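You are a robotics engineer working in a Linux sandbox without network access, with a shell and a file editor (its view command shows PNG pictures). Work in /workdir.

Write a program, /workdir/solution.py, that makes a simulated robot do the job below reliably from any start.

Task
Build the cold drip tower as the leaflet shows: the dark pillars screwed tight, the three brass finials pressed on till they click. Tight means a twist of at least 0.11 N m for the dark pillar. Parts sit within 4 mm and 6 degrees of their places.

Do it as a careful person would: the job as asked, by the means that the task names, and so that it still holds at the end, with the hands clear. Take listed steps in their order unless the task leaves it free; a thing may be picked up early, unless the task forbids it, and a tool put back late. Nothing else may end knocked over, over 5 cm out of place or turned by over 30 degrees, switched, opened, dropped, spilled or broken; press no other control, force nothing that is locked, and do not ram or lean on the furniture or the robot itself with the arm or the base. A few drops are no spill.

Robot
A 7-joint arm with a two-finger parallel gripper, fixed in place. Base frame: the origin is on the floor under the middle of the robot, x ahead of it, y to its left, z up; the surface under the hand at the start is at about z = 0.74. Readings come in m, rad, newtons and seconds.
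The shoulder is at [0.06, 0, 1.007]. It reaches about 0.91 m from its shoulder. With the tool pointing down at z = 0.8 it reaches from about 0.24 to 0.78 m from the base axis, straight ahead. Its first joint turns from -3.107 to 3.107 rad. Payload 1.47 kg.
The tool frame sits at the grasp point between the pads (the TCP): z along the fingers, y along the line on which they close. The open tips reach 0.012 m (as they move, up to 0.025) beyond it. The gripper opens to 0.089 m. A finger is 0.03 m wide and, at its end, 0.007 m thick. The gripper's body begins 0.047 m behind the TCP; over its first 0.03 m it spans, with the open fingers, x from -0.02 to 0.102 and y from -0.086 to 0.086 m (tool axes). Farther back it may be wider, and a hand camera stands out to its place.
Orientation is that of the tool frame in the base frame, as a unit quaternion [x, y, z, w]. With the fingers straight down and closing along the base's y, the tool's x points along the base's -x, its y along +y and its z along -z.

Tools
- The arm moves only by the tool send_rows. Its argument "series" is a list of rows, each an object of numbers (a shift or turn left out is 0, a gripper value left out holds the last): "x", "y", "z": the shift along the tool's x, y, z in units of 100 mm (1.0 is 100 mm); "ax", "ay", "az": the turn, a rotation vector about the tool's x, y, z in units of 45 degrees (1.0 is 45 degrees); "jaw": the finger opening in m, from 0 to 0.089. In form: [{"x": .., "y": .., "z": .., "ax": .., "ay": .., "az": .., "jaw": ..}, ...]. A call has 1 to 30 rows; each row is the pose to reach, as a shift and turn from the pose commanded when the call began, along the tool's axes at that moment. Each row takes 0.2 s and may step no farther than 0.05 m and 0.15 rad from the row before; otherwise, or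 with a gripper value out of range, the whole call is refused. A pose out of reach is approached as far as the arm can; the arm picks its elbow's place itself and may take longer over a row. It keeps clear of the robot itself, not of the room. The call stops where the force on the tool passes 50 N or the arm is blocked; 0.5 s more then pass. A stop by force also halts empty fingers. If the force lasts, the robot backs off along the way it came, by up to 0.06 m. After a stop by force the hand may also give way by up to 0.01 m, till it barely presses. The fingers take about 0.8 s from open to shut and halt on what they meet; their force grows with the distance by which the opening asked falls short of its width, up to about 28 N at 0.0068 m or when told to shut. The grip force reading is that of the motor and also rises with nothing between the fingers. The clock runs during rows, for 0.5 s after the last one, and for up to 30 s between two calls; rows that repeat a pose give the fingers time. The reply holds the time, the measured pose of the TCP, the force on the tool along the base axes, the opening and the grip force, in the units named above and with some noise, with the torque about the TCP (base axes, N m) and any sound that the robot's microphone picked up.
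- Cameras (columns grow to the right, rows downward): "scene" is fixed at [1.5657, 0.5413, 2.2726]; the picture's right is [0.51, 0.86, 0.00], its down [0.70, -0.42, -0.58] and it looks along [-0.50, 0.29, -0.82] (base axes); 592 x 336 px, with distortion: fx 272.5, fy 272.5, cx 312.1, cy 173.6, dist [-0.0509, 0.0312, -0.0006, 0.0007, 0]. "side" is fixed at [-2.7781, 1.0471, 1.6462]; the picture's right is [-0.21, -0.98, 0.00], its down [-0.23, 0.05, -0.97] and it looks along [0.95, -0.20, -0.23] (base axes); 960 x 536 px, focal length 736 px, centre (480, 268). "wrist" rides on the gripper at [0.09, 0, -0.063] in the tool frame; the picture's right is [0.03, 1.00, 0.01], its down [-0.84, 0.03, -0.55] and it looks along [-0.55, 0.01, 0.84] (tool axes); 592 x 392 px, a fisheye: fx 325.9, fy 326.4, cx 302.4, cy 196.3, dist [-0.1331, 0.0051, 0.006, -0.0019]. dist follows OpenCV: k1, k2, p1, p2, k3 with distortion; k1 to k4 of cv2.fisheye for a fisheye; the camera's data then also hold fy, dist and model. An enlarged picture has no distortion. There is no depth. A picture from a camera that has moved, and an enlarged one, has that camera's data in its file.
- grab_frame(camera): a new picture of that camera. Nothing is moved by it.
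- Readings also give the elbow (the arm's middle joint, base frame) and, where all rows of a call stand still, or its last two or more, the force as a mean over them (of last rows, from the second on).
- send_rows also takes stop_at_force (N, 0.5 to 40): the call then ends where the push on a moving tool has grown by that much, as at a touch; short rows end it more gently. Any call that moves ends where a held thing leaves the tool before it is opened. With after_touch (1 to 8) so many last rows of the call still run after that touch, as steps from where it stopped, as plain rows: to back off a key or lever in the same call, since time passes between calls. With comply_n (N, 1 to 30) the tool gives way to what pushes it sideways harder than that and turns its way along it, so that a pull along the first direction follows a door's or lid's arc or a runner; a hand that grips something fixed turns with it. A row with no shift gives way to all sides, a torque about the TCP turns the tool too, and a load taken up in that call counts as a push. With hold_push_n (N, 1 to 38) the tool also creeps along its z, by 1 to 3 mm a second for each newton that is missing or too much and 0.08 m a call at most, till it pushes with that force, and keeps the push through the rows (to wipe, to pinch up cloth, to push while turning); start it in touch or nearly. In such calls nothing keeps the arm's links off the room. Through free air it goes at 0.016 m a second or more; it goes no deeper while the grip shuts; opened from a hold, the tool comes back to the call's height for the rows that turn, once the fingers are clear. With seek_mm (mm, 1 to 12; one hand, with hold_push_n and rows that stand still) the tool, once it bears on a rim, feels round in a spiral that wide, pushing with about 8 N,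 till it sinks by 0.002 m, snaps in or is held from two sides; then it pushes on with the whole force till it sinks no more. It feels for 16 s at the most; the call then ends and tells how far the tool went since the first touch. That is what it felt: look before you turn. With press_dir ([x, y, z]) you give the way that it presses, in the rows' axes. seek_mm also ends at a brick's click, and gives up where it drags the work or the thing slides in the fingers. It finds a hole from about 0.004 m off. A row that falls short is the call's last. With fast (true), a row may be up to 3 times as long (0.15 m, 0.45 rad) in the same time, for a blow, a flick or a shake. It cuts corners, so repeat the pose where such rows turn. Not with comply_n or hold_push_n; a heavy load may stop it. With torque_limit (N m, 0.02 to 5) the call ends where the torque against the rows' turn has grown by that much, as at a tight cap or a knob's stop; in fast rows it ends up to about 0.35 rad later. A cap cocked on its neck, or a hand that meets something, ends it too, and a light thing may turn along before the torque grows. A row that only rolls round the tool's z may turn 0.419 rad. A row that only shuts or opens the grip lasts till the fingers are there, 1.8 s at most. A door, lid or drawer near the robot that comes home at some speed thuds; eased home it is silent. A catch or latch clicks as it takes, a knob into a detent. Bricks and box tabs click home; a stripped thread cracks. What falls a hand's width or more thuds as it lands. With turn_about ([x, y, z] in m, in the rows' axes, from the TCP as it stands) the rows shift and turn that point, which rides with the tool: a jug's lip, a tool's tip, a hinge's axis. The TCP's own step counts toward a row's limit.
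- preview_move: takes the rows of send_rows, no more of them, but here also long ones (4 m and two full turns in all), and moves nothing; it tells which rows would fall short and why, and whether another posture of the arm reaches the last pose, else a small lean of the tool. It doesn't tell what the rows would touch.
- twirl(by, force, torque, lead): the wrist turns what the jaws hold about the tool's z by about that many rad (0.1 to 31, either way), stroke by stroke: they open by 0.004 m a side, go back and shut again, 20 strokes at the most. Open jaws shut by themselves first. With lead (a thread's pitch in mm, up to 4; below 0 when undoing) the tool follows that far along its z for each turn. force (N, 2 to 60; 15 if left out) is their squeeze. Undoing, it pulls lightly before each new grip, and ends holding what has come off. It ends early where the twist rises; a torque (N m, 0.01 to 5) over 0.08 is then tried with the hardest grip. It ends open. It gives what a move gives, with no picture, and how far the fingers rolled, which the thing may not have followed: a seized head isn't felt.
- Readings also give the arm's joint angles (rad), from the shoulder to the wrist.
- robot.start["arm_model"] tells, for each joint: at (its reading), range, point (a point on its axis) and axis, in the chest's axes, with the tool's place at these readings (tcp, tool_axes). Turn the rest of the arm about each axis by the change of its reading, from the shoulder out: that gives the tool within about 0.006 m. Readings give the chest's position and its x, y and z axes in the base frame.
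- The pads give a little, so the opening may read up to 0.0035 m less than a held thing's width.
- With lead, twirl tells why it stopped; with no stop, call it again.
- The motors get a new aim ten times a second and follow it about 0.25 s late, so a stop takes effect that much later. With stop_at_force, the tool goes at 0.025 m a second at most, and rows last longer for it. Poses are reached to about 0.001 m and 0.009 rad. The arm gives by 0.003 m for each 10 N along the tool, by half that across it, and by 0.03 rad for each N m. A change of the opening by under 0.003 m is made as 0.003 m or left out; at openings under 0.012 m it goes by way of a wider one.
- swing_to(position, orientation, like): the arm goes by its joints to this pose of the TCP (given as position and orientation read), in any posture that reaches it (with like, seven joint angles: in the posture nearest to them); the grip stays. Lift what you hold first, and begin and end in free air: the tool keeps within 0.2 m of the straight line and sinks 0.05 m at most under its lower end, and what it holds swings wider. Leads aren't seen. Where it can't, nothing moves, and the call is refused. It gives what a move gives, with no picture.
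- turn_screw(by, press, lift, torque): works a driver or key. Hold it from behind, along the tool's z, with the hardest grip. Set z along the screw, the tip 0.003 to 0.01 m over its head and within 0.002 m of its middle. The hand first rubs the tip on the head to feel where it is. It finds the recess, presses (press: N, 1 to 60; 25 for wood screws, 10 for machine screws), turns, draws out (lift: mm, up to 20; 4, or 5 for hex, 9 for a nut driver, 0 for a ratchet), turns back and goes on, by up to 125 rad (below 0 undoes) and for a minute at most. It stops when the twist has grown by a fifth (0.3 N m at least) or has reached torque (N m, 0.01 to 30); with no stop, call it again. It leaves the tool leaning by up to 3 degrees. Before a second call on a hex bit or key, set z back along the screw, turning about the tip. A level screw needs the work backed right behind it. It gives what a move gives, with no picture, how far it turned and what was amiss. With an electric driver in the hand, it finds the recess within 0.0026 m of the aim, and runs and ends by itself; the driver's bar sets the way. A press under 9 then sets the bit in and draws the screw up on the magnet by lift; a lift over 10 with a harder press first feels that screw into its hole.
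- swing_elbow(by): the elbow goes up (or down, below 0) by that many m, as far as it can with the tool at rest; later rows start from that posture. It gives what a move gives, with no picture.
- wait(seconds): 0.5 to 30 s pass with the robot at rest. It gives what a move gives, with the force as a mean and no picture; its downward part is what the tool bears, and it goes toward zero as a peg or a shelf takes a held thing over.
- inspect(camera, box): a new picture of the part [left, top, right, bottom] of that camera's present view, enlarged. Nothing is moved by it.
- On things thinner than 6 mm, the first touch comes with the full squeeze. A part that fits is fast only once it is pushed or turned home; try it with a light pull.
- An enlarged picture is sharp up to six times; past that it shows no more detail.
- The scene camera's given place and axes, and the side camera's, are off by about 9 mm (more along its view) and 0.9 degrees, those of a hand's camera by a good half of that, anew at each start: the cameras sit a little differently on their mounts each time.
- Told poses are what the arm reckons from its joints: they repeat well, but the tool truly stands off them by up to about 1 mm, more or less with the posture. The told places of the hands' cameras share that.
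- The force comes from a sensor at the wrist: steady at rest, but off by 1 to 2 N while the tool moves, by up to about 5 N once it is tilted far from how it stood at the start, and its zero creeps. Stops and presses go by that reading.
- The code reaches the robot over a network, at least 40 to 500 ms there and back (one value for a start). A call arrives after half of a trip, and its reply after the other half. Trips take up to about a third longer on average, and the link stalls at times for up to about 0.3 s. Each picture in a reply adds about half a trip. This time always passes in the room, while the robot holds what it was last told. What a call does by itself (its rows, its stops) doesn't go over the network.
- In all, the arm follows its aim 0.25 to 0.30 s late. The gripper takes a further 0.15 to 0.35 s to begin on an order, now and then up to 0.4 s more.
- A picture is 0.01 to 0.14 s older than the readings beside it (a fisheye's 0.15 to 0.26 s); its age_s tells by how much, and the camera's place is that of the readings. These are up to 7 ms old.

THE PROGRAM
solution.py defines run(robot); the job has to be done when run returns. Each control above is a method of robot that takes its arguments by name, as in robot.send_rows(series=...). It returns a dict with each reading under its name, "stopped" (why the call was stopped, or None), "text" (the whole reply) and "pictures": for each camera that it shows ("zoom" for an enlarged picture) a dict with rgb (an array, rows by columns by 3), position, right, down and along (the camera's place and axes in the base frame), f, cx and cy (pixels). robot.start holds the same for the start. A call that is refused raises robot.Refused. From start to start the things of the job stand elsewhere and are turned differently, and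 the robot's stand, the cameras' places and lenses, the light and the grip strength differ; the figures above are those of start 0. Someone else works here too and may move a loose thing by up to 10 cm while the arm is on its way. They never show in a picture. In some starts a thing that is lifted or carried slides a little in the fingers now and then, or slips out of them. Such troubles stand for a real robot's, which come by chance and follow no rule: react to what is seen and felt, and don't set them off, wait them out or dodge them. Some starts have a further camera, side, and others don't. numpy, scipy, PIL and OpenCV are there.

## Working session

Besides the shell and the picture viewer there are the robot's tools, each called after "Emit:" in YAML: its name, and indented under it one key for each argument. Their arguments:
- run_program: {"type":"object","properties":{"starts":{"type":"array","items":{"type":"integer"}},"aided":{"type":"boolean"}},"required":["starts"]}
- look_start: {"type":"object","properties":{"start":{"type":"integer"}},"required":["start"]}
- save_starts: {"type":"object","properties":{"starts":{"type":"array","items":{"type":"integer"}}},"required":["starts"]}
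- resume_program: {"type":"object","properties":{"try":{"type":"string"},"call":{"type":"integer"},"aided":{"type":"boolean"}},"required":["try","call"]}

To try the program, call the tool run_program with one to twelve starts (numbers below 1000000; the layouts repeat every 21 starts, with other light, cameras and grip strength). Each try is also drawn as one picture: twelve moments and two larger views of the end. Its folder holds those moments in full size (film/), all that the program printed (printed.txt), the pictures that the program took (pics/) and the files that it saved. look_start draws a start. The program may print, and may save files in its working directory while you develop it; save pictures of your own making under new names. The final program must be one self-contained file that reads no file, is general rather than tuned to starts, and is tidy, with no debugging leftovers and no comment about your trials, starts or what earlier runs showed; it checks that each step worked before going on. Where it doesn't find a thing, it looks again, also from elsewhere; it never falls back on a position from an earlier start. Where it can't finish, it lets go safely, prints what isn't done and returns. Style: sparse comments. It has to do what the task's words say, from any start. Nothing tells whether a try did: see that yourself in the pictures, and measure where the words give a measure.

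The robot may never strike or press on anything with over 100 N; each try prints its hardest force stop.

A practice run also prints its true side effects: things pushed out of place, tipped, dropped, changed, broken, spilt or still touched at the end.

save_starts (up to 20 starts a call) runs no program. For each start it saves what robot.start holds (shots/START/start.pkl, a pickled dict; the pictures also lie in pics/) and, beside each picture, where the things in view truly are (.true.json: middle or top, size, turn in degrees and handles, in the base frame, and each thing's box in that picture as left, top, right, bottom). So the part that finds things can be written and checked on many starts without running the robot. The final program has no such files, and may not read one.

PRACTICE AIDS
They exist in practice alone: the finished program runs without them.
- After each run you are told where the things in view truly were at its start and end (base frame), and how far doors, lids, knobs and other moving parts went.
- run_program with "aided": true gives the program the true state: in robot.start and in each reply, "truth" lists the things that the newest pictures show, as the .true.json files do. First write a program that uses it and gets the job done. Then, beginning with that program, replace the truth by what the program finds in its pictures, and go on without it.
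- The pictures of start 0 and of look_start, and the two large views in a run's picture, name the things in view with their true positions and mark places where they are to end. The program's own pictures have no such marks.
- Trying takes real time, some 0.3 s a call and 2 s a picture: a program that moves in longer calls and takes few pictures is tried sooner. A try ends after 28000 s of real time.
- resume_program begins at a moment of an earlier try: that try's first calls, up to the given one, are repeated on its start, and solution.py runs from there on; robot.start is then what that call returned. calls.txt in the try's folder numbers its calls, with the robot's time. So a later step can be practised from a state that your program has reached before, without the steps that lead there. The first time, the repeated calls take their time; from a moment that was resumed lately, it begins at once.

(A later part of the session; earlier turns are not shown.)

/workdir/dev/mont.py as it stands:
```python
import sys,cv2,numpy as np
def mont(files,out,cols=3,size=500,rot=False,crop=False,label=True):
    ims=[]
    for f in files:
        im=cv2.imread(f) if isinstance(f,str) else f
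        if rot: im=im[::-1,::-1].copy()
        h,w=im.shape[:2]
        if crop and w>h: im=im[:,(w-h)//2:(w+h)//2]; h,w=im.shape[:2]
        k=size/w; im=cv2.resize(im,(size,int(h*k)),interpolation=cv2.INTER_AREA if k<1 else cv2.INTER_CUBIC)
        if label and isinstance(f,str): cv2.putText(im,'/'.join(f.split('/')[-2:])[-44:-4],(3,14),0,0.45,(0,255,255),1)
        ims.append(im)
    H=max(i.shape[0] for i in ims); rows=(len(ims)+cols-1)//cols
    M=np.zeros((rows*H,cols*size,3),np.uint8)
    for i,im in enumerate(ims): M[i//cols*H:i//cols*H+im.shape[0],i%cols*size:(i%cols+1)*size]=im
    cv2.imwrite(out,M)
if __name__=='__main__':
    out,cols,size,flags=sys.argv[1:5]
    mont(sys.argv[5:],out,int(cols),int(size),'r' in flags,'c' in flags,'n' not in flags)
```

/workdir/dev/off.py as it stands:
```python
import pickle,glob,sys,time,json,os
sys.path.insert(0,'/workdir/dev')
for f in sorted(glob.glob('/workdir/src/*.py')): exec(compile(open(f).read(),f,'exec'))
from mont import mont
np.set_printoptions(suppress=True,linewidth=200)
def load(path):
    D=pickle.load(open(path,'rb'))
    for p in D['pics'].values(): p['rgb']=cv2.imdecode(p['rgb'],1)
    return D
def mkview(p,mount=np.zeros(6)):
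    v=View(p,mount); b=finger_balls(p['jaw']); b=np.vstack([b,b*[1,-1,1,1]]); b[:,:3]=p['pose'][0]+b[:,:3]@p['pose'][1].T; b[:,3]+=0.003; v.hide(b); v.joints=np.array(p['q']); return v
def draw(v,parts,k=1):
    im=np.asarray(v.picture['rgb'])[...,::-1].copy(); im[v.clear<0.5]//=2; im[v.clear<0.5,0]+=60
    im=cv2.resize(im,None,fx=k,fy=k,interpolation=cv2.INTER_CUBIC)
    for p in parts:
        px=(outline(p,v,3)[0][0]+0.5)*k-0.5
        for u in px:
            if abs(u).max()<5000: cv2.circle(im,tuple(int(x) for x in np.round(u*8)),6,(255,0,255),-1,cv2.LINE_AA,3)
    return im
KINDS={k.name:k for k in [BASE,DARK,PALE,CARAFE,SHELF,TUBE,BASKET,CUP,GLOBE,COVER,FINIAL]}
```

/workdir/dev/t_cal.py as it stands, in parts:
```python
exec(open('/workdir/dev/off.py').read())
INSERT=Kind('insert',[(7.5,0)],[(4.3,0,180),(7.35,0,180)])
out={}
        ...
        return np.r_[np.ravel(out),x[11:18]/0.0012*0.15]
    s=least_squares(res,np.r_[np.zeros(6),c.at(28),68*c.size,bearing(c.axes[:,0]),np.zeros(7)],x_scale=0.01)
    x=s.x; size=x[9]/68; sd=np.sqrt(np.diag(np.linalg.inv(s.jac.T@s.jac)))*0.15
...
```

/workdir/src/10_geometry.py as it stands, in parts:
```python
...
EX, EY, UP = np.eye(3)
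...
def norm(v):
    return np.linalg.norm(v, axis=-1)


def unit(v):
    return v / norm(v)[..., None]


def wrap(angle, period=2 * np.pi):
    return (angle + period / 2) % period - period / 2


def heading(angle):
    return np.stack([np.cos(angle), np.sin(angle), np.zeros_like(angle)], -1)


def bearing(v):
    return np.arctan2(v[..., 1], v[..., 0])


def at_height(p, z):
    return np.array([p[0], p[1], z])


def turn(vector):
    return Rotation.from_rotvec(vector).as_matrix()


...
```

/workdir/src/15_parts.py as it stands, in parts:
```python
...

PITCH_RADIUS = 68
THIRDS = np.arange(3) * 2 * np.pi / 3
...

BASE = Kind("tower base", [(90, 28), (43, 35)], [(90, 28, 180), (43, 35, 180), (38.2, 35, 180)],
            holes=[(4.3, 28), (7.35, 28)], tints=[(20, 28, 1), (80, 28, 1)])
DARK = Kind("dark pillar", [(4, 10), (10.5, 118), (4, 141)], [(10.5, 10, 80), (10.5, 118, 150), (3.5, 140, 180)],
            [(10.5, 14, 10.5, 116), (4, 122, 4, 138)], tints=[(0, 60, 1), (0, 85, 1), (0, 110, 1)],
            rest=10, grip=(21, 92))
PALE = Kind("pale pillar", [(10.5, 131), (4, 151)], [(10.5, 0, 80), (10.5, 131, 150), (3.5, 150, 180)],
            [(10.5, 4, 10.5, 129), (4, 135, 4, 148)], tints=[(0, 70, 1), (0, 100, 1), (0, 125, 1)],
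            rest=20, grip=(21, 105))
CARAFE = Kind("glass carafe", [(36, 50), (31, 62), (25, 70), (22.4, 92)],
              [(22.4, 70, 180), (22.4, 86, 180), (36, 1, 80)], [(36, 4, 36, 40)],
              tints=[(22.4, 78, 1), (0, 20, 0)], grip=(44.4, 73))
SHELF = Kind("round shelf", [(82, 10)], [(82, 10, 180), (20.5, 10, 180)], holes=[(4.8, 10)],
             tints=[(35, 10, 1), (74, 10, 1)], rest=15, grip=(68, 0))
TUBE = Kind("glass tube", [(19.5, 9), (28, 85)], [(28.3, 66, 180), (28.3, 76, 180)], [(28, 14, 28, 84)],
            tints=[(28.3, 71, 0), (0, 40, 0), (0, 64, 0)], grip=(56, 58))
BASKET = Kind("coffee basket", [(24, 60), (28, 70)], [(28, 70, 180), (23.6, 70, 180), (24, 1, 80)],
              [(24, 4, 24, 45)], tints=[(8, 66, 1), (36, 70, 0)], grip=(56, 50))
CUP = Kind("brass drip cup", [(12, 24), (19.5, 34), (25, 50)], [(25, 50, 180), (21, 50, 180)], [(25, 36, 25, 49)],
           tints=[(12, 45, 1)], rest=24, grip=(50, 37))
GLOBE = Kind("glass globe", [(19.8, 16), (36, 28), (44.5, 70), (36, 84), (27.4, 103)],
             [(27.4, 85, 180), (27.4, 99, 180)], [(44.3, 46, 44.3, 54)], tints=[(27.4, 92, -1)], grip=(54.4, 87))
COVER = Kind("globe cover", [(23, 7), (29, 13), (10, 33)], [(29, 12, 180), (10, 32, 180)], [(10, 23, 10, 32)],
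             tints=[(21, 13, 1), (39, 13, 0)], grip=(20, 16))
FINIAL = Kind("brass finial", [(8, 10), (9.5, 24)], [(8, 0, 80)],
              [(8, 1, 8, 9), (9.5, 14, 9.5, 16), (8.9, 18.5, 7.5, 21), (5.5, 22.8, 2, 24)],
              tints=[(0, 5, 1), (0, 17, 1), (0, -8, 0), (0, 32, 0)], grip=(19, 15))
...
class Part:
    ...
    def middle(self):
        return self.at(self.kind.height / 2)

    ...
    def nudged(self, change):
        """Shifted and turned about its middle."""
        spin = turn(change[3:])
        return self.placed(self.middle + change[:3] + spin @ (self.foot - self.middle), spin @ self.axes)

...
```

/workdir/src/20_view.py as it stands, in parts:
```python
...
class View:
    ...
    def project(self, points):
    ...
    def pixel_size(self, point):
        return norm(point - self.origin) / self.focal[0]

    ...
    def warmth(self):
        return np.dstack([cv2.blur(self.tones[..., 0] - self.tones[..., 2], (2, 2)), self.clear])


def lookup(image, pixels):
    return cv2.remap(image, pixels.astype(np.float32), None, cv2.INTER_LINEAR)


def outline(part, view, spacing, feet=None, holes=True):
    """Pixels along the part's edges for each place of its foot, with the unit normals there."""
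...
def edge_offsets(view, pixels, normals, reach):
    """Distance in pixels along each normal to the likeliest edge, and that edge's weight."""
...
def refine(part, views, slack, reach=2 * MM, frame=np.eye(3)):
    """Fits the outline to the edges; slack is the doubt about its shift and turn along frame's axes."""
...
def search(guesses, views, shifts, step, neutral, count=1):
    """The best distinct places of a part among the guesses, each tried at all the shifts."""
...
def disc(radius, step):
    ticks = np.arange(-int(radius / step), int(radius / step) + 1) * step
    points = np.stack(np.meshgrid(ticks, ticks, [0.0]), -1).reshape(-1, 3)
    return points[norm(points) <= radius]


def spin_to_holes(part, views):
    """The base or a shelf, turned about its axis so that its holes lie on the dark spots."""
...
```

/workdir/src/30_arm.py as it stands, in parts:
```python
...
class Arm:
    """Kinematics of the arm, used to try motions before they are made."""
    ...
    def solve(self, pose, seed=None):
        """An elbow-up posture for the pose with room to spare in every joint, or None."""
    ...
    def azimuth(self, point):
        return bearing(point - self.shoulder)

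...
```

```bash
cd /workdir && sed -i 's/PITCH_RADIUS = 68/PITCH_RADIUS = 66/; s/\[(90, 28, 180), (43, 35, 180), (38.2, 35, 180)\]/[(87.4, 28, 180), (41.7, 35, 180), (37.1, 35, 180)]/; s/holes=\[(4.3, 28), (7.35, 28)\]/holes=[(4.2, 28), (7.15, 28)]/' src/15_parts.py && sed -i 's/68\*c.size/66*c.size/; s/x\[9\]\/68/x[9]\/66/; s/(4.3,0,180),(7.35,0,180)/(4.2,0,180),(7.15,0,180)/' dev/t_cal.py && python3 dev/t_cal.py | grep mount
cat > /tmp/d2.py <<'E'
exec(open('/workdir/dev/off.py').read())
cal=pickle.load(open('/tmp/cal.pkl','rb'))
path='/workdir/runs/011_start%s/data.pkl'%sys.argv[1]
D=load(path); T=D['start']['truth']; x=cal[path]; size=x[9]/66; ims=[]
for i,t in enumerate(T):
    if f'look{i}' not in D['pics']: continue
    v=mkview(D['pics'][f'look{i}'],x[:6]); k=KINDS[t['name']]
    p=Part(k,size,at_height(t['centre'],t['foot_top_z'][0]))
    if k is FINIAL: continue
    if [u['name'] for u in T[:i]].count(t['name'])>1: continue
    f=refine(p,[v],[0.003,0.003,0.0003,0.002,0.002,0],0.002)
    if k is SHELF: f=refine(spin_to_holes(f,[v]),[v],[0.003,0.003,0.0003,0.002,0.002,0.03])
    print(t['name'],np.round((f.foot-p.foot)*1e3,1),round(f.score,2))
    ims.append(draw(v,[f]))
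mont(ims,'/tmp/a.png',4,490)
E
cp /tmp/cal.pkl dev/cal.pkl; python3 /tmp/d2.py 35
```

```text
    8 [0.98 0.88] mount [-0.1  1.5 -1.3 -2.4  5.1 -3. ] dq [0.  2.2 0.2 1.2 0.8 2.5 0.1] rms 0.24 err [-3.  -0.3] 1.9 -0.7 sd [0.26 0.43 0.2  0.49 0.06]
    8 [0.98 0.81] mount [-0.6 -2.8 -1.8 -0.8 -5.6 -5.9] dq [ 0.   1.2 -0.8 -0.2  0.   1.8  0.1] rms 0.24 err [-0.5 -0.1] -1.2 0.0 sd [0.28 0.47 0.21 0.54 0.06]
    8 [0.98 1.  ] mount [-4.6  1.6  5.8  6.6  2.1 -5.5] dq [ 0.   1.2 -3.4  0.1 -0.3 -0.7  0. ] rms 0.16 err [ 0.5 -1. ] -0.7 -0.6 sd [0.25 0.47 0.21 0.43 0.08]
    8 [0.96 0.83] mount [-7.8  4.8  1.1 -5.7 -6.4  7.4] dq [-0.  -0.5 -1.  -0.1  2.5  0.1  0. ] rms 0.21 err [ 0.1 -0.1] -0.3 -0.3 sd [0.27 0.41 0.21 0.51 0.05]
    8 [0.93 0.77] mount [-2.9 -6.9  0.7  8.2 -3.4  1.3] dq [-0.  -0.8  2.2  0.2  0.5  0.7  0. ] rms 0.14 err [-0.1  1.2] 0.9 -0.9 sd [0.26 0.45 0.22 0.51 0.06]
    8 [0.8  0.45] mount [ 3.7 -1.5 -8.7 -3.7  6.9 -5.3] dq [-0.   1.5  0.8 -0.1 -0.3 -0.2 -0. ] rms 0.18 err [-0.5  1. ] -0.5 1.0 sd [0.28 0.43 0.22 0.51 0.06]
    8 [0.82 0.57] mount [-6.2  5.7 10.2  1.3 -1.6  4.2] dq [ 0.  -0.4  1.5  1.3 -0.   0.1 -0. ] rms 0.2 err [-1.7  0.1] -0.0 -0.1 sd [0.25 0.43 0.21 0.44 0.06]
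    8 [0.95 0.93] mount [-2.6  2.3 -8.2  4.6  0.6 -9.7] dq [ 0.   0.3  1.1 -0.9  1.9 -1.5  0. ] rms 0.09 err [0.9 1.2] -1.0 0.4 sd [0.3  0.44 0.23 0.49 0.05]
    8 [0.99 1.  ] mount [-0.6  0.7  8.2 -3.3  0.3 -1.1] dq [ 0.   1.1  0.4 -0.6  0.8 -0.4 -0. ] rms 0.11 err [1.2 0.5] -0.5 0.8 sd [0.25 0.41 0.21 0.49 0.07]
    8 [0.98 1.  ] mount [-0.3 -4.4  8.1 -5.  -9.8 -1.6] dq [ 0.  -1.3  1.3 -0.1 -1.8 -0.4 -0.1] rms 0.12 err [-0.8 -0. ] -1.0 -0.9 sd [0.28 0.44 0.22 0.5  0.05]
    8 [0.93 0.58] mount [-0.8  1.3 -4.1 -3.4 10.9 -6.6] dq [-0.   0.7  1.6 -0.1 -0.5  0.3  0. ] rms 0.12 err [0.4 0.4] 0.4 0.3 sd [0.29 0.45 0.21 0.51 0.06]
glass carafe [ 0.9  0.1 -0.2] 0.79
round shelf [ 1.   0.1 -0.6] 0.87
round shelf [ 0.6  0.5 -0.6] 0.83
glass tube [ 0.7 -0.6 -0.2] 0.85
coffee basket [ 1.1 -0.6  0. ] 0.76
pale pillar [ 1.  -0.4 -0. ] 0.88
pale pillar [ 0.5 -0.5 -0. ] 0.85
brass drip cup [ 0.8 -1.  -0.1] 0.92
glass globe [ 0.3  1.2 -0.1] 0.91
globe cover [-0.1  0.2 -0. ] 0.85
dark pillar [ 0.8 -0.7 -0.1] 0.86
dark pillar [ 1.6 -0.2 -0. ] 0.81
```

View /tmp/a.png

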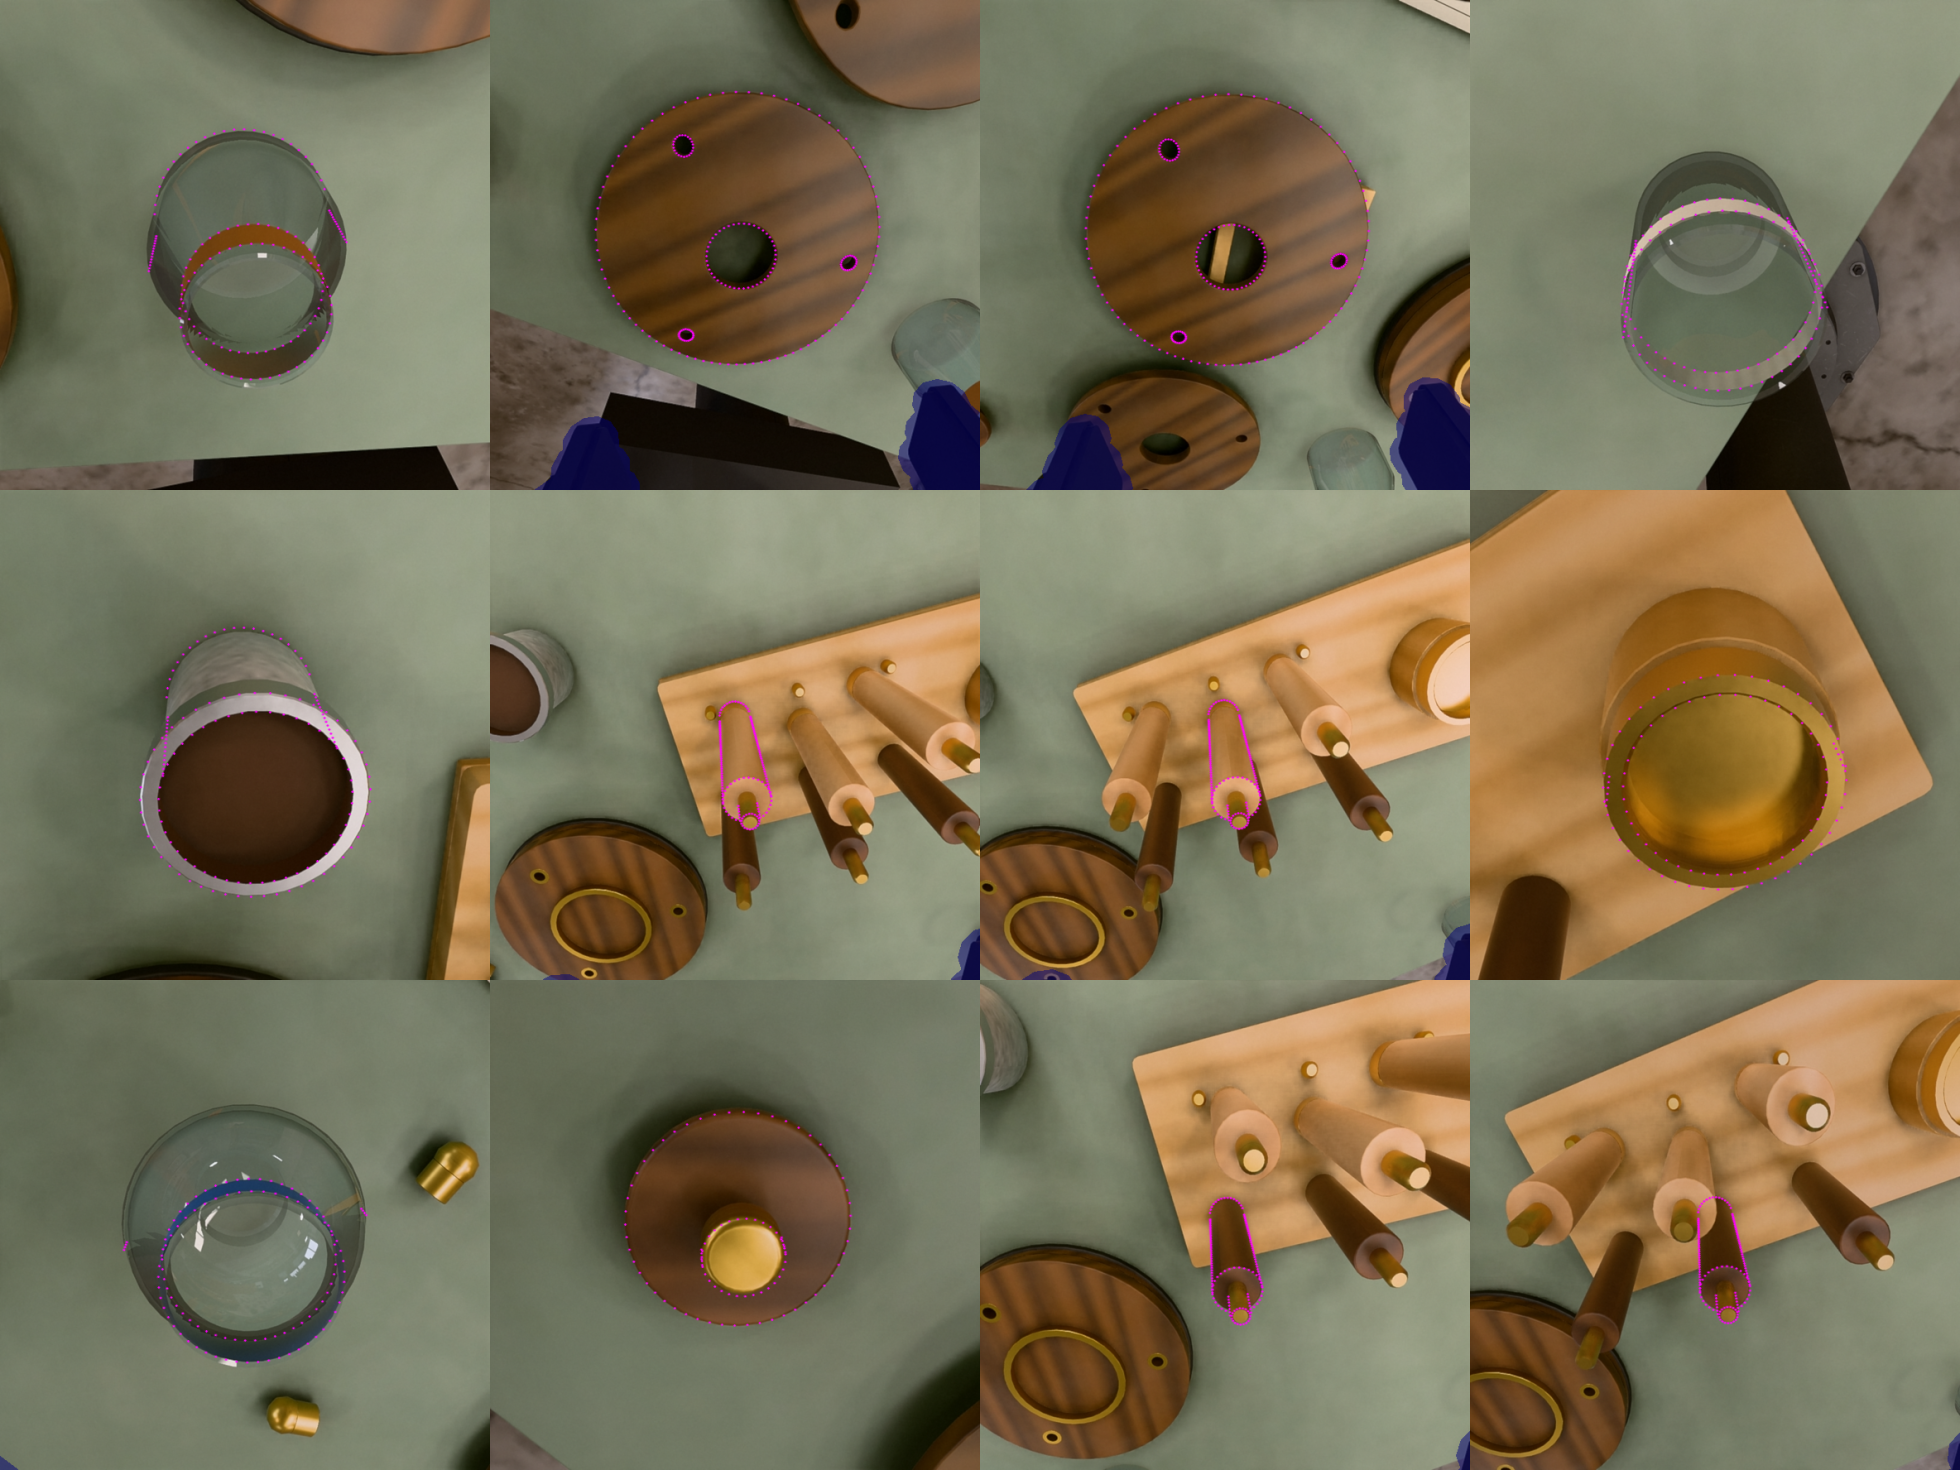

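```bash
cd /workdir && cat > dev/t_dims.py <<'E'
exec(open('/workdir/dev/off.py').read())
import copy
cal=pickle.load(open('/workdir/dev/cal.pkl','rb'))
S={}
for path,x in cal.items():
    D=load(path); T=D['start']['truth']; size=x[9]/66
    for i,t in enumerate(T):
        if f'look{i}' not in D['pics']: continue
        k=KINDS[t['name']]
        if k is FINIAL or (k is SHELF and t['foot_top_z'][1]-t['foot_top_z'][0]>0.0125): continue
        S.setdefault(k,[]).append((mkview(D['pics'][f'look{i}'],x[:6]),Part(k,size,at_height(t['centre'],t['foot_top_z'][0]))))
def getp(k): return np.array([x for r in k.rings for x in r[:2]]+[f[0] for f in k.flanks]+[h[0] for h in k.holes],float)
def setp(k,p):
    p=list(p); k.rings=[(p.pop(0),p.pop(0),r[2]) for r in k.rings]
    fl=[]
    for f in k.flanks: r=p.pop(0); fl.append((r,f[1],r+f[2]-f[0],f[3]))
    k.flanks=fl; k.holes=[(p.pop(0),h[1]) for h in k.holes]
for k,L in S.items():
  for it in range(4):
    p=getp(k); n=len(p); H=np.eye(n)*0.05; g=np.zeros(n); E=[]; SC=[]
    for v,p0 in L:
        f=refine(p0,[v],[0.003,0.003,0.00002,0.0001,0.0001,0],0.002)
        if k is SHELF: f=refine(spin_to_holes(f,[v]),[v],[0.003,0.003,0.00002,0.0002,0.0002,0.03])
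        (px,),(nm,)=outline(f,v,2); ps=v.pixel_size(f.middle)*1e3
        m,w,_=edge_offsets(v,px,nm,(0.9 if it<2 else 0.6)/ps); m=m*ps; J=[]
        try:
          for d in np.eye(n)*1e-4:
            setp(k,p+d); J.append(((outline(f,v,2)[0][0]-px)*nm).sum(1)*1e4*ps)
        except ValueError: setp(k,p); continue
        setp(k,p)
        for d in np.eye(6)[:3]*1e-6: J.append(((outline(f.nudged(d),v,2)[0][0]-px)*nm).sum(1)*1e3*ps)
        J=np.array(J).T; w=w/(1+(m/0.5)**2)/0.5**2; A=(J.T*w)@J; b=(J.T*w)@m
        e=(f.foot-p0.foot)*1e3; A[n:,n:]+=np.eye(3); b[n:]-=e
        Ai=np.linalg.inv(A[n:,n:]); H+=A[:n,:n]-A[:n,n:]@Ai@A[n:,:n]; g+=b[:n]-A[:n,n:]@Ai@b[n:]
        t=unit(at_height(v.origin-f.foot,0)); E.append([e@t,e@np.cross(UP,t)]); SC.append(f.score)
    setp(k,p+np.linalg.solve(H,g))
  print(k.name,np.round(k.rings,1).tolist(),np.round(k.flanks,1).tolist(),np.round(k.holes,2).tolist(),'\n    err',np.round(np.mean(E,0),2),np.round(np.std(E,0),2),'score',np.round(np.percentile(SC,[0,50,100]),2))
E
python3 dev/t_dims.py
```

```text
glass carafe [[22.3, 70.0, 180.0], [22.4, 85.7, 180.0], [36.1, 4.9, 80.0]] [[36.2, 4.0, 36.2, 40.0]] [] 
    err [ 0.07 -0.18] [0.73 0.38] score [0.66 0.92 0.94]
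glass tube [[28.2, 66.0, 180.0], [28.1, 76.3, 180.0]] [[28.2, 14.0, 28.2, 84.0]] [] 
    err [0.03 0.03] [0.76 0.44] score [0.66 0.88 0.92]
coffee basket [[27.8, 69.4, 180.0], [23.8, 69.9, 180.0], [23.6, -0.1, 80.0]] [[24.1, 4.0, 24.1, 45.0]] [] 
    err [0.05 0.03] [0.58 0.53] score [0.55 0.85 0.9 ]
pale pillar [[10.5, 2.0, 80.0], [10.4, 130.1, 150.0], [3.9, 149.3, 180.0]] [[10.5, 4.0, 10.5, 129.0], [3.9, 135.0, 3.9, 148.0]] [] 
    err [ 0.05 -0.17] [0.69 0.57] score [0.8  0.91 0.97]
brass drip cup [[25.1, 48.6, 180.0], [21.4, 48.9, 180.0]] [[25.7, 36.0, 25.7, 49.0]] [] 
    err [0.06 0.12] [0.74 0.49] score [0.5  0.95 0.97]
glass globe [[27.3, 86.0, 180.0], [27.3, 98.8, 180.0]] [[44.4, 46.0, 44.4, 54.0]] [] 
    err [0.04 0.28] [0.78 0.57] score [0.68 0.89 0.97]
globe cover [[28.9, 13.0, 180.0], [9.5, 31.3, 180.0]] [[9.6, 23.0, 9.6, 32.0]] [] 
    err [ 0.07 -0.1 ] [0.88 0.66] score [0.84 0.95 0.98]
dark pillar [[10.3, 10.9, 80.0], [10.2, 117.9, 150.0], [3.0, 141.1, 180.0]] [[10.4, 14.0, 10.4, 116.0], [3.9, 122.0, 3.9, 138.0]] [] 
    err [ 0.06 -0.23] [0.84 0.64] score [0.84 0.97 1.  ]
round shelf [[81.9, 9.6, 180.0], [21.2, 9.9, 180.0]] [] [[4.84, 10.0]] 
    err [ 0.2  -0.11] [0.69 0.45] score [0.87 0.97 1.  ]
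```

```bash
cd /workdir && python3 - <<'E'
s=open('src/15_parts.py').read()
s=s.replace("[(10.5, 10, 80), (10.5, 118, 150), (3.5, 140, 180)]","[(10.4, 11, 80), (10.3, 118, 150), (3.1, 141, 180)]").replace("[(10.5, 14, 10.5, 116), (4, 122, 4, 138)]","[(10.4, 14, 10.4, 116), (3.9, 122, 3.9, 138)]")
s=s.replace("[(10.5, 131), (4, 151)], [(10.5, 0, 80), (10.5, 131, 150), (3.5, 150, 180)]","[(10.5, 130), (4, 150)], [(10.5, 2, 80), (10.4, 130, 150), (3.9, 149.5, 180)]").replace("[(10.5, 4, 10.5, 129), (4, 135, 4, 148)]","[(10.5, 4, 10.5, 128), (3.9, 134, 3.9, 148)]")
s=s.replace("(22.4, 86, 180), (36, 1, 80)]","(22.4, 85.8, 180), (36, 4.5, 80)]")
s=s.replace("[(82, 10, 180), (20.5, 10, 180)]","[(81.9, 9.7, 180), (21.2, 10, 180)]")
s=s.replace("[(28.3, 66, 180), (28.3, 76, 180)]","[(28.2, 66, 180), (28.2, 76.2, 180)]")
s=s.replace("[(28, 70, 180), (23.6, 70, 180), (24, 1, 80)]","[(27.9, 69.7, 180), (23.8, 70, 180), (23.8, 0, 80)]")
s=s.replace("[(25, 50, 180), (21, 50, 180)], [(25, 36, 25, 49)]","[(25.1, 49, 180), (21.4, 49, 180)], [(25.3, 36, 25.3, 48)]").replace("(25, 50)]","(25, 49)]")
s=s.replace("[(27.4, 85, 180), (27.4, 99, 180)]","[(27.3, 86, 180), (27.3, 99, 180)]")
s=s.replace("[(29, 12, 180), (10, 32, 180)], [(10, 23, 10, 32)]","[(28.9, 13, 180), (9.6, 31.4, 180)], [(9.7, 23, 9.7, 31)]")
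open('src/15_parts.py','w').write(s)
E
cat > /tmp/d3.py <<'E'
exec(open('/workdir/dev/off.py').read())
ims=[]
for path in sorted(glob.glob('/workdir/runs/011_*/data.pkl')):
    D=load(path); best=None
    for n,p in D['pics'].items():
        if n.startswith('sv'):
            g=cv2.cvtColor(p['rgb'],cv2.COLOR_RGB2GRAY); m=np.percentile(g,60)
            sc=(g[:260,170:420]>m*1.25).sum()
            if best is None or sc>best[0]: best=(sc,p['rgb'][...,::-1])
    ims.append(best[1][:300,100:500].copy())
mont(ims,'/tmp/a.png',4,400)
E
python3 /tmp/d3.py
```

```text
(no output)
```

View /tmp/a.png

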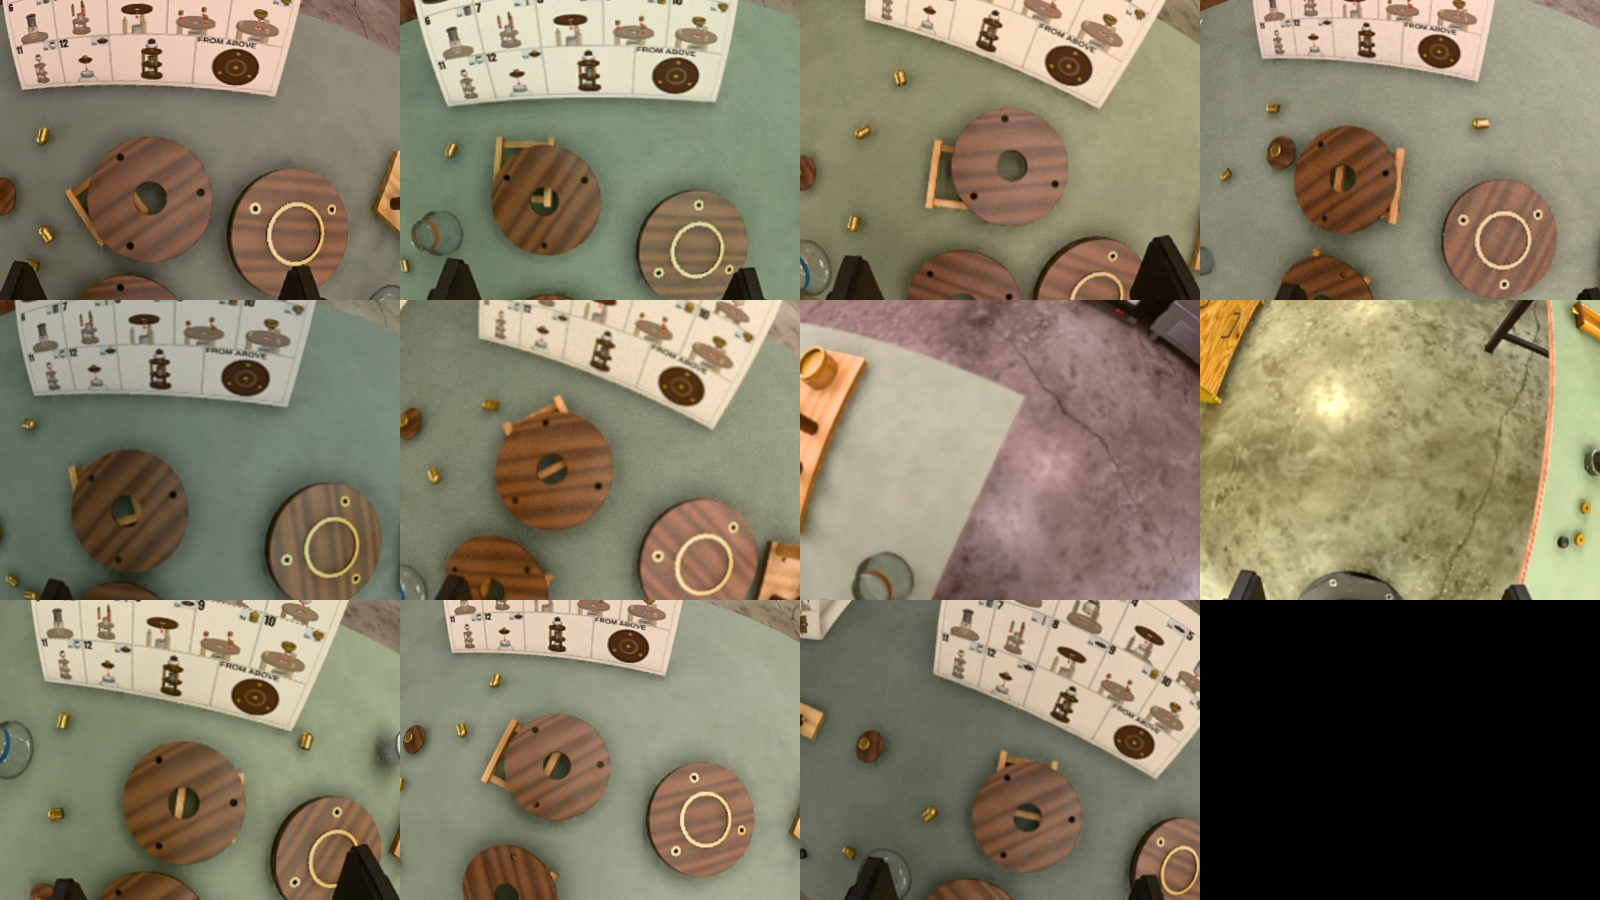

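```bash
cd /workdir && cat > dev/t_find.py <<'E'
exec(open('/workdir/dev/off.py').read())
cal=pickle.load(open('/workdir/dev/cal.pkl','rb'))
for path,x in cal.items():
    D=load(path); T=D['start']['truth']; size=x[9]/66; arm=Arm(D['start']); tz=x[8]-28*size
    sv=[mkview(p,x[:6]) for n,p in D['pics'].items() if n.startswith('sv')]
    az=arm.azimuth(x[6:9]); g=disc(0.9,0.003); g=g[(norm(g)>0.2)&(abs(wrap(bearing(g)-az-0.15))<1.25)]
    w=[v.warmth()[150:300,200:400,0] for v in sv]; neutral=np.percentile(w,25); out=[]; t0=time.time()
    for k,n in [(DARK,3),(PALE,3),(CARAFE,1),(SHELF,2),(TUBE,1),(BASKET,1),(CUP,1),(GLOBE,1),(COVER,1),(FINIAL,3)]:
        if len(sys.argv)>1 and k.name.split()[-1] not in sys.argv[1:]: continue
        G=[Part(k,size,at_height(arm.shoulder,tz+k.rest*size))]
        if k is FINIAL: G=[Part(k,size,at_height(arm.shoulder,tz+8*size),turn(a*UP)@turn(1.5*EY)) for a in np.arange(16)*np.pi/8]
        F=search(G,sv,g,0.004,neutral,n+2); C=np.array([t['centre'] for t in T if t['name']==k.name]+[[9,9,9]])
        out.append(k.name.split()[-1]+' '+' '.join('%.2f%s'%(f.score,'*' if norm((C-f.middle)[:,:2]).min()<0.008 else '') for f in F))
    print(path[-16:-9],round(time.time()-t0),' | '.join(out))
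E
python3 dev/t_find.py
```

```text
start13 15 pillar 0.77* 0.70* 0.66* 0.47 0.44 | pillar 0.61* 0.57* 0.57* 0.55 0.52 | carafe 0.43* 0.37 0.16 | shelf 0.62* 0.62* 0.34 0.20 | tube 0.52* 0.34 0.32 | basket 0.60* 0.35 0.31 | cup 0.72 0.65* 0.40 | globe 0.47* 0.02 0.01 | cover 0.75* 0.41 0.35 | finial 0.64 0.60 0.59 0.56 0.55*
start18 14 pillar 0.71* 0.70* 0.65* 0.40 0.38 | pillar 0.53* 0.52* 0.48 0.46 0.44* | carafe 0.58* 0.32 0.20 | shelf 0.81* 0.71* 0.36 0.27 | tube 0.48* 0.40 0.34 | basket 0.70* 0.43 0.40 | cup 0.90 0.69* 0.42 | globe 0.47* | cover 0.66* 0.37 0.24 | finial 0.63* 0.56 0.55 0.52 0.39
_start2 16 pillar 0.76* 0.71* 0.67* 0.48 0.47 | pillar 0.64* 0.55* 0.55* 0.53 0.49 | carafe 0.58* 0.43 0.30 | shelf 0.68* 0.57* 0.38 0.14 | tube 0.42* 0.37 0.35 | basket 0.75* 0.41 0.37 | cup 0.80 0.67* 0.41 | globe 0.49* 0.04 0.03 | cover 0.74* 0.41 0.30 | finial 0.67 0.66 0.60 0.49 0.48
start20 14 pillar 0.74* 0.71* 0.67* 0.49 0.48 | pillar 0.58* 0.57* 0.54 0.53 0.49* | carafe 0.57* 0.28 0.22 | shelf 0.79* 0.70* 0.41 0.16 | tube 0.51* 0.36 0.33 | basket 0.71* 0.35 0.29 | cup 0.85 0.59* 0.43 | globe 0.66* -0.00 -0.00 | cover 0.64* 0.43 0.26 | finial 0.68 0.65 0.46 0.45* 0.45
start25 16 pillar 0.73* 0.70* 0.70* 0.50 0.41 | pillar 0.60* 0.56* 0.55* 0.54 0.46 | carafe 0.59* 0.38 0.17 | shelf 0.83* 0.73* 0.36 0.21 | tube 0.49* 0.41 0.33 | basket 0.71* 0.31 0.21 | cup 0.87 0.64* 0.44 | globe 0.61* | cover 0.74* 0.40 0.30 | finial 0.61 0.55 0.54 0.53* 0.47
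start29 15 pillar 0.72* 0.66* 0.56* 0.53 0.51 | pillar 0.62* 0.59* 0.55* 0.47 0.46 | carafe 0.57* 0.40 0.38 | shelf 0.76* 0.76* 0.34 0.15 | tube 0.51* 0.29 0.28 | basket 0.65* 0.37 0.31 | cup 0.90 0.66* 0.46 | globe 0.40* 0.01 0.00 | cover 0.69* 0.39 0.31 | finial 0.71 0.69 0.69 0.62* 0.53
_start3 14 pillar 0.69* 0.62* 0.61* 0.53 0.50 | pillar 0.75* 0.60* 0.57* 0.47 0.44 | carafe 0.66* 0.30 0.20 | shelf 0.80* 0.76* 0.38 0.18 | tube 0.55* 0.35 0.35 | basket 0.75* 0.45 0.30 | cup 0.85 0.66* 0.37 | globe 0.38* 0.02 0.02 | cover 0.74* 0.43 0.33 | finial 0.68 0.66 0.58 0.58* 0.57
start30 17 pillar 0.66* 0.54* 0.54* 0.49 0.44 | pillar 0.48* 0.48 0.46* 0.41* 0.40 | carafe 0.38* 0.19 0.18 | shelf 0.85* 0.71* 0.33 0.15 | tube 0.47* 0.40 0.33 | basket 0.59* 0.44 0.32 | cup 0.77 0.45 0.43* | globe 0.42* 0.13 0.13 | cover 0.74* 0.36 0.27 | finial 0.60* 0.52 0.44 0.37 0.32
start35 14 pillar 0.72* 0.71* 0.68* 0.50 0.48 | pillar 0.63* 0.58* 0.58* 0.51 0.44 | carafe 0.77* 0.28 0.25 | shelf 0.85* 0.77* 0.40 0.16 | tube 0.56* 0.31 0.28 | basket 0.67* 0.35 0.25 | cup 0.87 0.69* 0.40 | globe 0.71* 0.02 0.01 | cover 0.72* 0.40 0.38 | finial 0.72 0.69 0.66 0.57 0.52*
_start6 16 pillar 0.67* 0.66* 0.65* 0.56 0.54 | pillar 0.67* 0.58* 0.58* 0.53 0.50 | carafe 0.62* 0.28 0.24 | shelf 0.83* 0.62* 0.38 0.16 | tube 0.54* 0.43 0.42 | basket 0.69* 0.35 0.29 | cup 0.88 0.66* 0.44 | globe 0.39* | cover 0.74* 0.45 0.24 | finial 0.64 0.63* 0.62 0.60 0.58
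_start7 15 pillar 0.74* 0.68* 0.64* 0.47 0.45 | pillar 0.64* 0.56* 0.52* 0.52 0.51 | carafe 0.44* 0.39 0.25 | shelf 0.76* 0.70* 0.32 0.18 | tube 0.45* 0.38 0.32 | basket 0.68* 0.41 0.38 | cup 0.88 0.63* 0.49 | globe  | cover 0.71* 0.32 0.27 | finial 0.68 0.64 0.56* 0.48 0.47
```

```bash
cd /workdir && cat > /tmp/d4.py <<'E'
exec(open('/workdir/dev/off.py').read())
cal=pickle.load(open('/workdir/dev/cal.pkl','rb')); ims=[]
for path,x in cal.items():
    D=load(path); size=x[9]/66; arm=Arm(D['start']); tz=x[8]-28*size
    sv=[mkview(p,x[:6]) for n,p in D['pics'].items() if n.startswith('sv')]
    az=arm.azimuth(x[6:9])+0.3; u,w=np.meshgrid(np.arange(0.9,-0.9,-0.003),np.arange(0.95,-0.05,-0.003))
    P=at_height(arm.shoulder,tz)+u[...,None]*heading(az+np.pi/2)+w[...,None]*heading(az)
    acc=0;W=1e-30
    for v in sv:
        px=v.project(P); wt=lookup(v.clear,px)**8*np.exp(-norm(P-v.origin)*150); acc=acc+lookup(v.picture['rgb'],px)*wt[...,None]; W=W+wt
    ims.append((acc/(W-1e-30+1e-99)[...,None]).clip(0,255).astype(np.uint8)[...,::-1].copy())
mont(ims[:9],'/tmp/a.png',3,560)
E
sed -i 's/W=1e-30/W=0/; s/W-1e-30+1e-99/W+1e-99/' /tmp/d4.py; python3 /tmp/d4.py
```

```text
(no output)
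```

View /tmp/a.png

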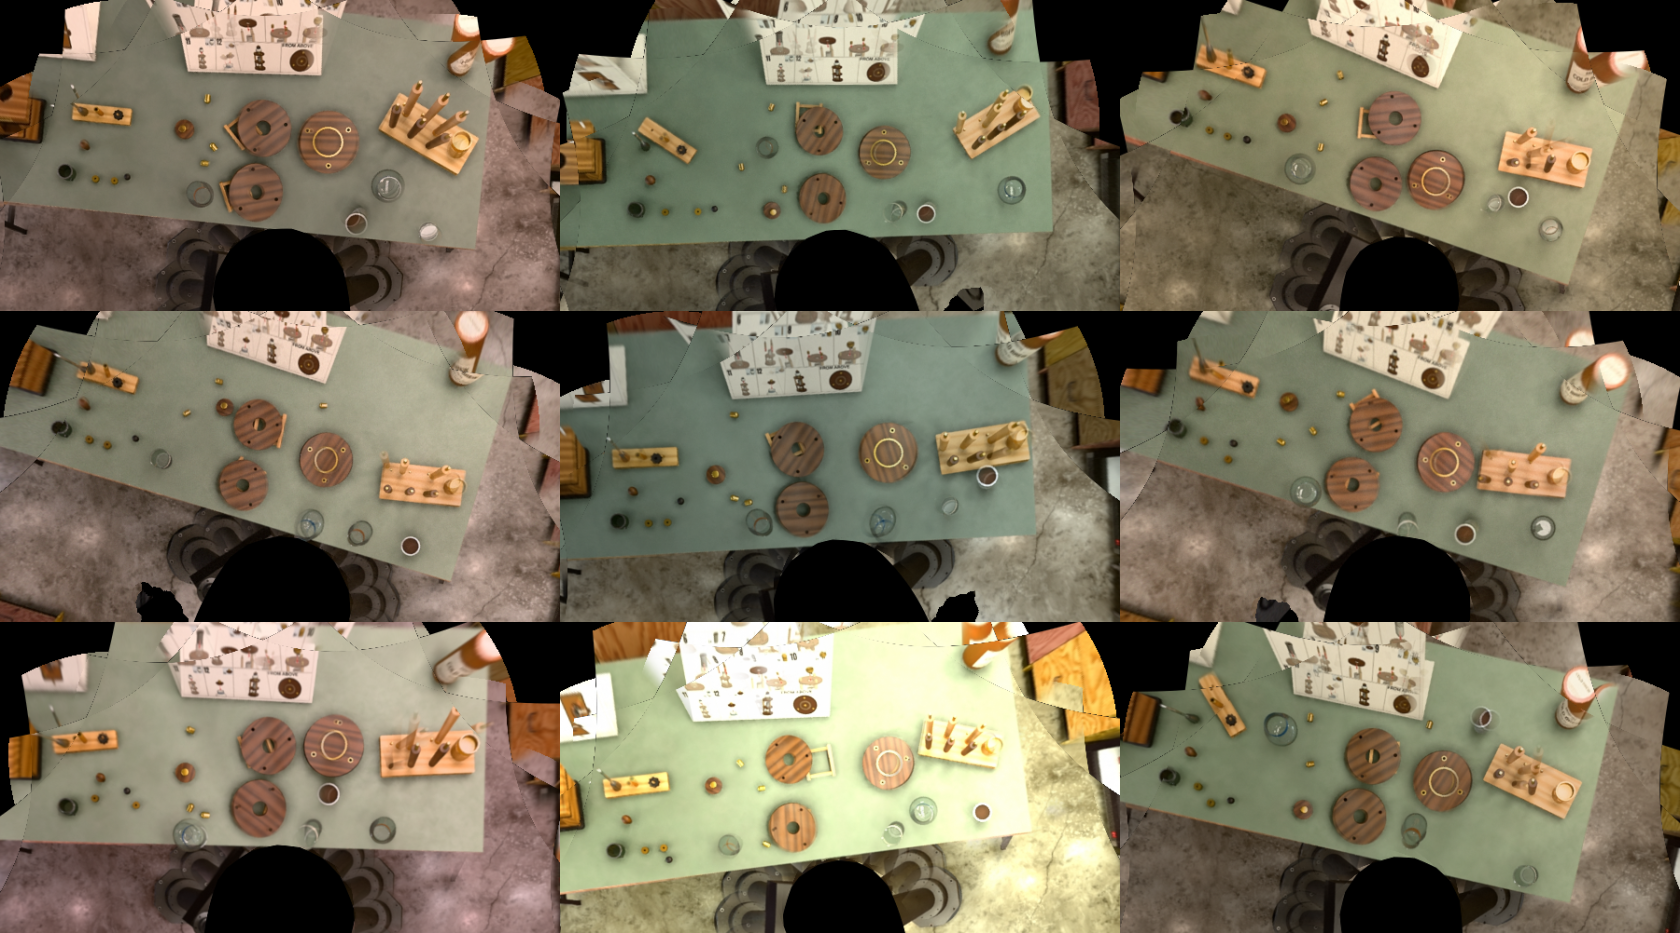

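```bash
cd /workdir && cat > /tmp/d5.py <<'E'
exec(open('/workdir/dev/off.py').read())
cal=pickle.load(open('/workdir/dev/cal.pkl','rb')); ims=[]
def rays(v,px):
    K=np.array([[v.focal[0],0,v.middle[0]],[0,v.focal[1],v.middle[1]],[0,0,1]])
    u=cv2.fisheye.undistortPoints(px[None].astype(float),K,np.array(v.fisheye))[0]
    return unit(np.c_[u,np.ones(len(u))]@v.axes.T)
for path,x in cal.items():
    D=load(path); size=x[9]/66; arm=Arm(D['start']); tz=x[8]-28*size; t0=time.time()
    sv=[mkview(p,x[:6]) for n,p in D['pics'].items() if n.startswith('sv')]
    S=cv2.SIFT_create(contrastThreshold=0.015); F=[]
    for v in sv:
        k,d=S.detectAndCompute(v.picture['rgb'],(v.clear>0.5).astype(np.uint8)); F.append((rays(v,np.array([q.pt for q in k])-0.25),d))
    P=[]
    for i in range(len(sv)-1):
        (a,da),(b,db)=F[i],F[i+1]; B=sv[i+1].origin-sv[i].origin
        ok=(abs(unit(np.cross(a,B))@b.T)<0.005)
        for m in cv2.BFMatcher().knnMatch(da,db,2,mask=ok.astype(np.uint8)):
            if len(m)==2 and m[0].distance<0.6*m[1].distance and m[0].distance<250:
                r1,r2=a[m[0].queryIdx],b[m[0].trainIdx]; t=np.linalg.lstsq(np.c_[r1,-r2],B,rcond=None)[0]; P.append(sv[i].origin+t[0]*r1)
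    P=np.array(P)-[0,0,tz]; P=P[(P[:,2]>0.01)&(P[:,2]<0.4)&(norm(P[:,:2])>0.6)]
    best=[]
    for _ in range(3000):
        q=P[np.random.choice(len(P),3,replace=False)]; n=unit(np.cross(q[1]-q[0],q[2]-q[0])+1e-12); I=P[(abs((P-q[0])@n)<0.004)&(norm(P-q[0])<0.4)]
        if len(I)>len(best) and abs(n[2])<0.9: best=I
    n=np.linalg.svd(best-best.mean(0))[2][2]; n*=np.sign(n[2])
    print(path[-16:-9],len(P),len(best),'lean',round(np.degrees(np.arcsin(n[2]))),'top',round(best[:,2].max(),3),'w',round(np.ptp(best@unit(np.cross(n,UP))),2),'face',round(np.degrees(bearing(-n)-arm.azimuth(best.mean(0)))),'az',round(np.degrees(arm.azimuth(best.mean(0))-arm.azimuth(x[6:9]))),round(time.time()-t0,1))
    if path[-11:-9] in ('20','35'): ims+=[v.picture['rgb'][...,::-1].copy() for v in sv if abs(arm.azimuth(v.origin)-arm.azimuth(x[6:9])+0.2)<0.35][:2]
mont(ims,'/tmp/a.png',2,592)
E
python3 /tmp/d5.py
```

```text
start13 739 352 lean 30 top 0.172 w 0.42 face -7 az 23 0.8
start18 781 500 lean 30 top 0.197 w 0.39 face -4 az 21 0.8
_start2 522 292 lean 29 top 0.162 w 0.39 face -24 az 18 0.8
start20 469 204 lean 29 top 0.191 w 0.36 face -17 az 17 0.8
start25 662 454 lean 30 top 0.191 w 0.4 face -8 az 29 0.8
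start29 532 319 lean 30 top 0.169 w 0.4 face -21 az 17 0.8
_start3 585 383 lean 30 top 0.177 w 0.39 face -11 az 25 0.7
start30 702 320 lean 30 top 0.21 w 0.42 face -16 az 36 0.9
start35 832 487 lean 30 top 0.192 w 0.61 face -18 az 24 0.8
_start6 465 223 lean 30 top 0.167 w 0.37 face -19 az 18 0.8
_start7 958 657 lean 30 top 0.217 w 0.4 face -17 az 26 0.8
```

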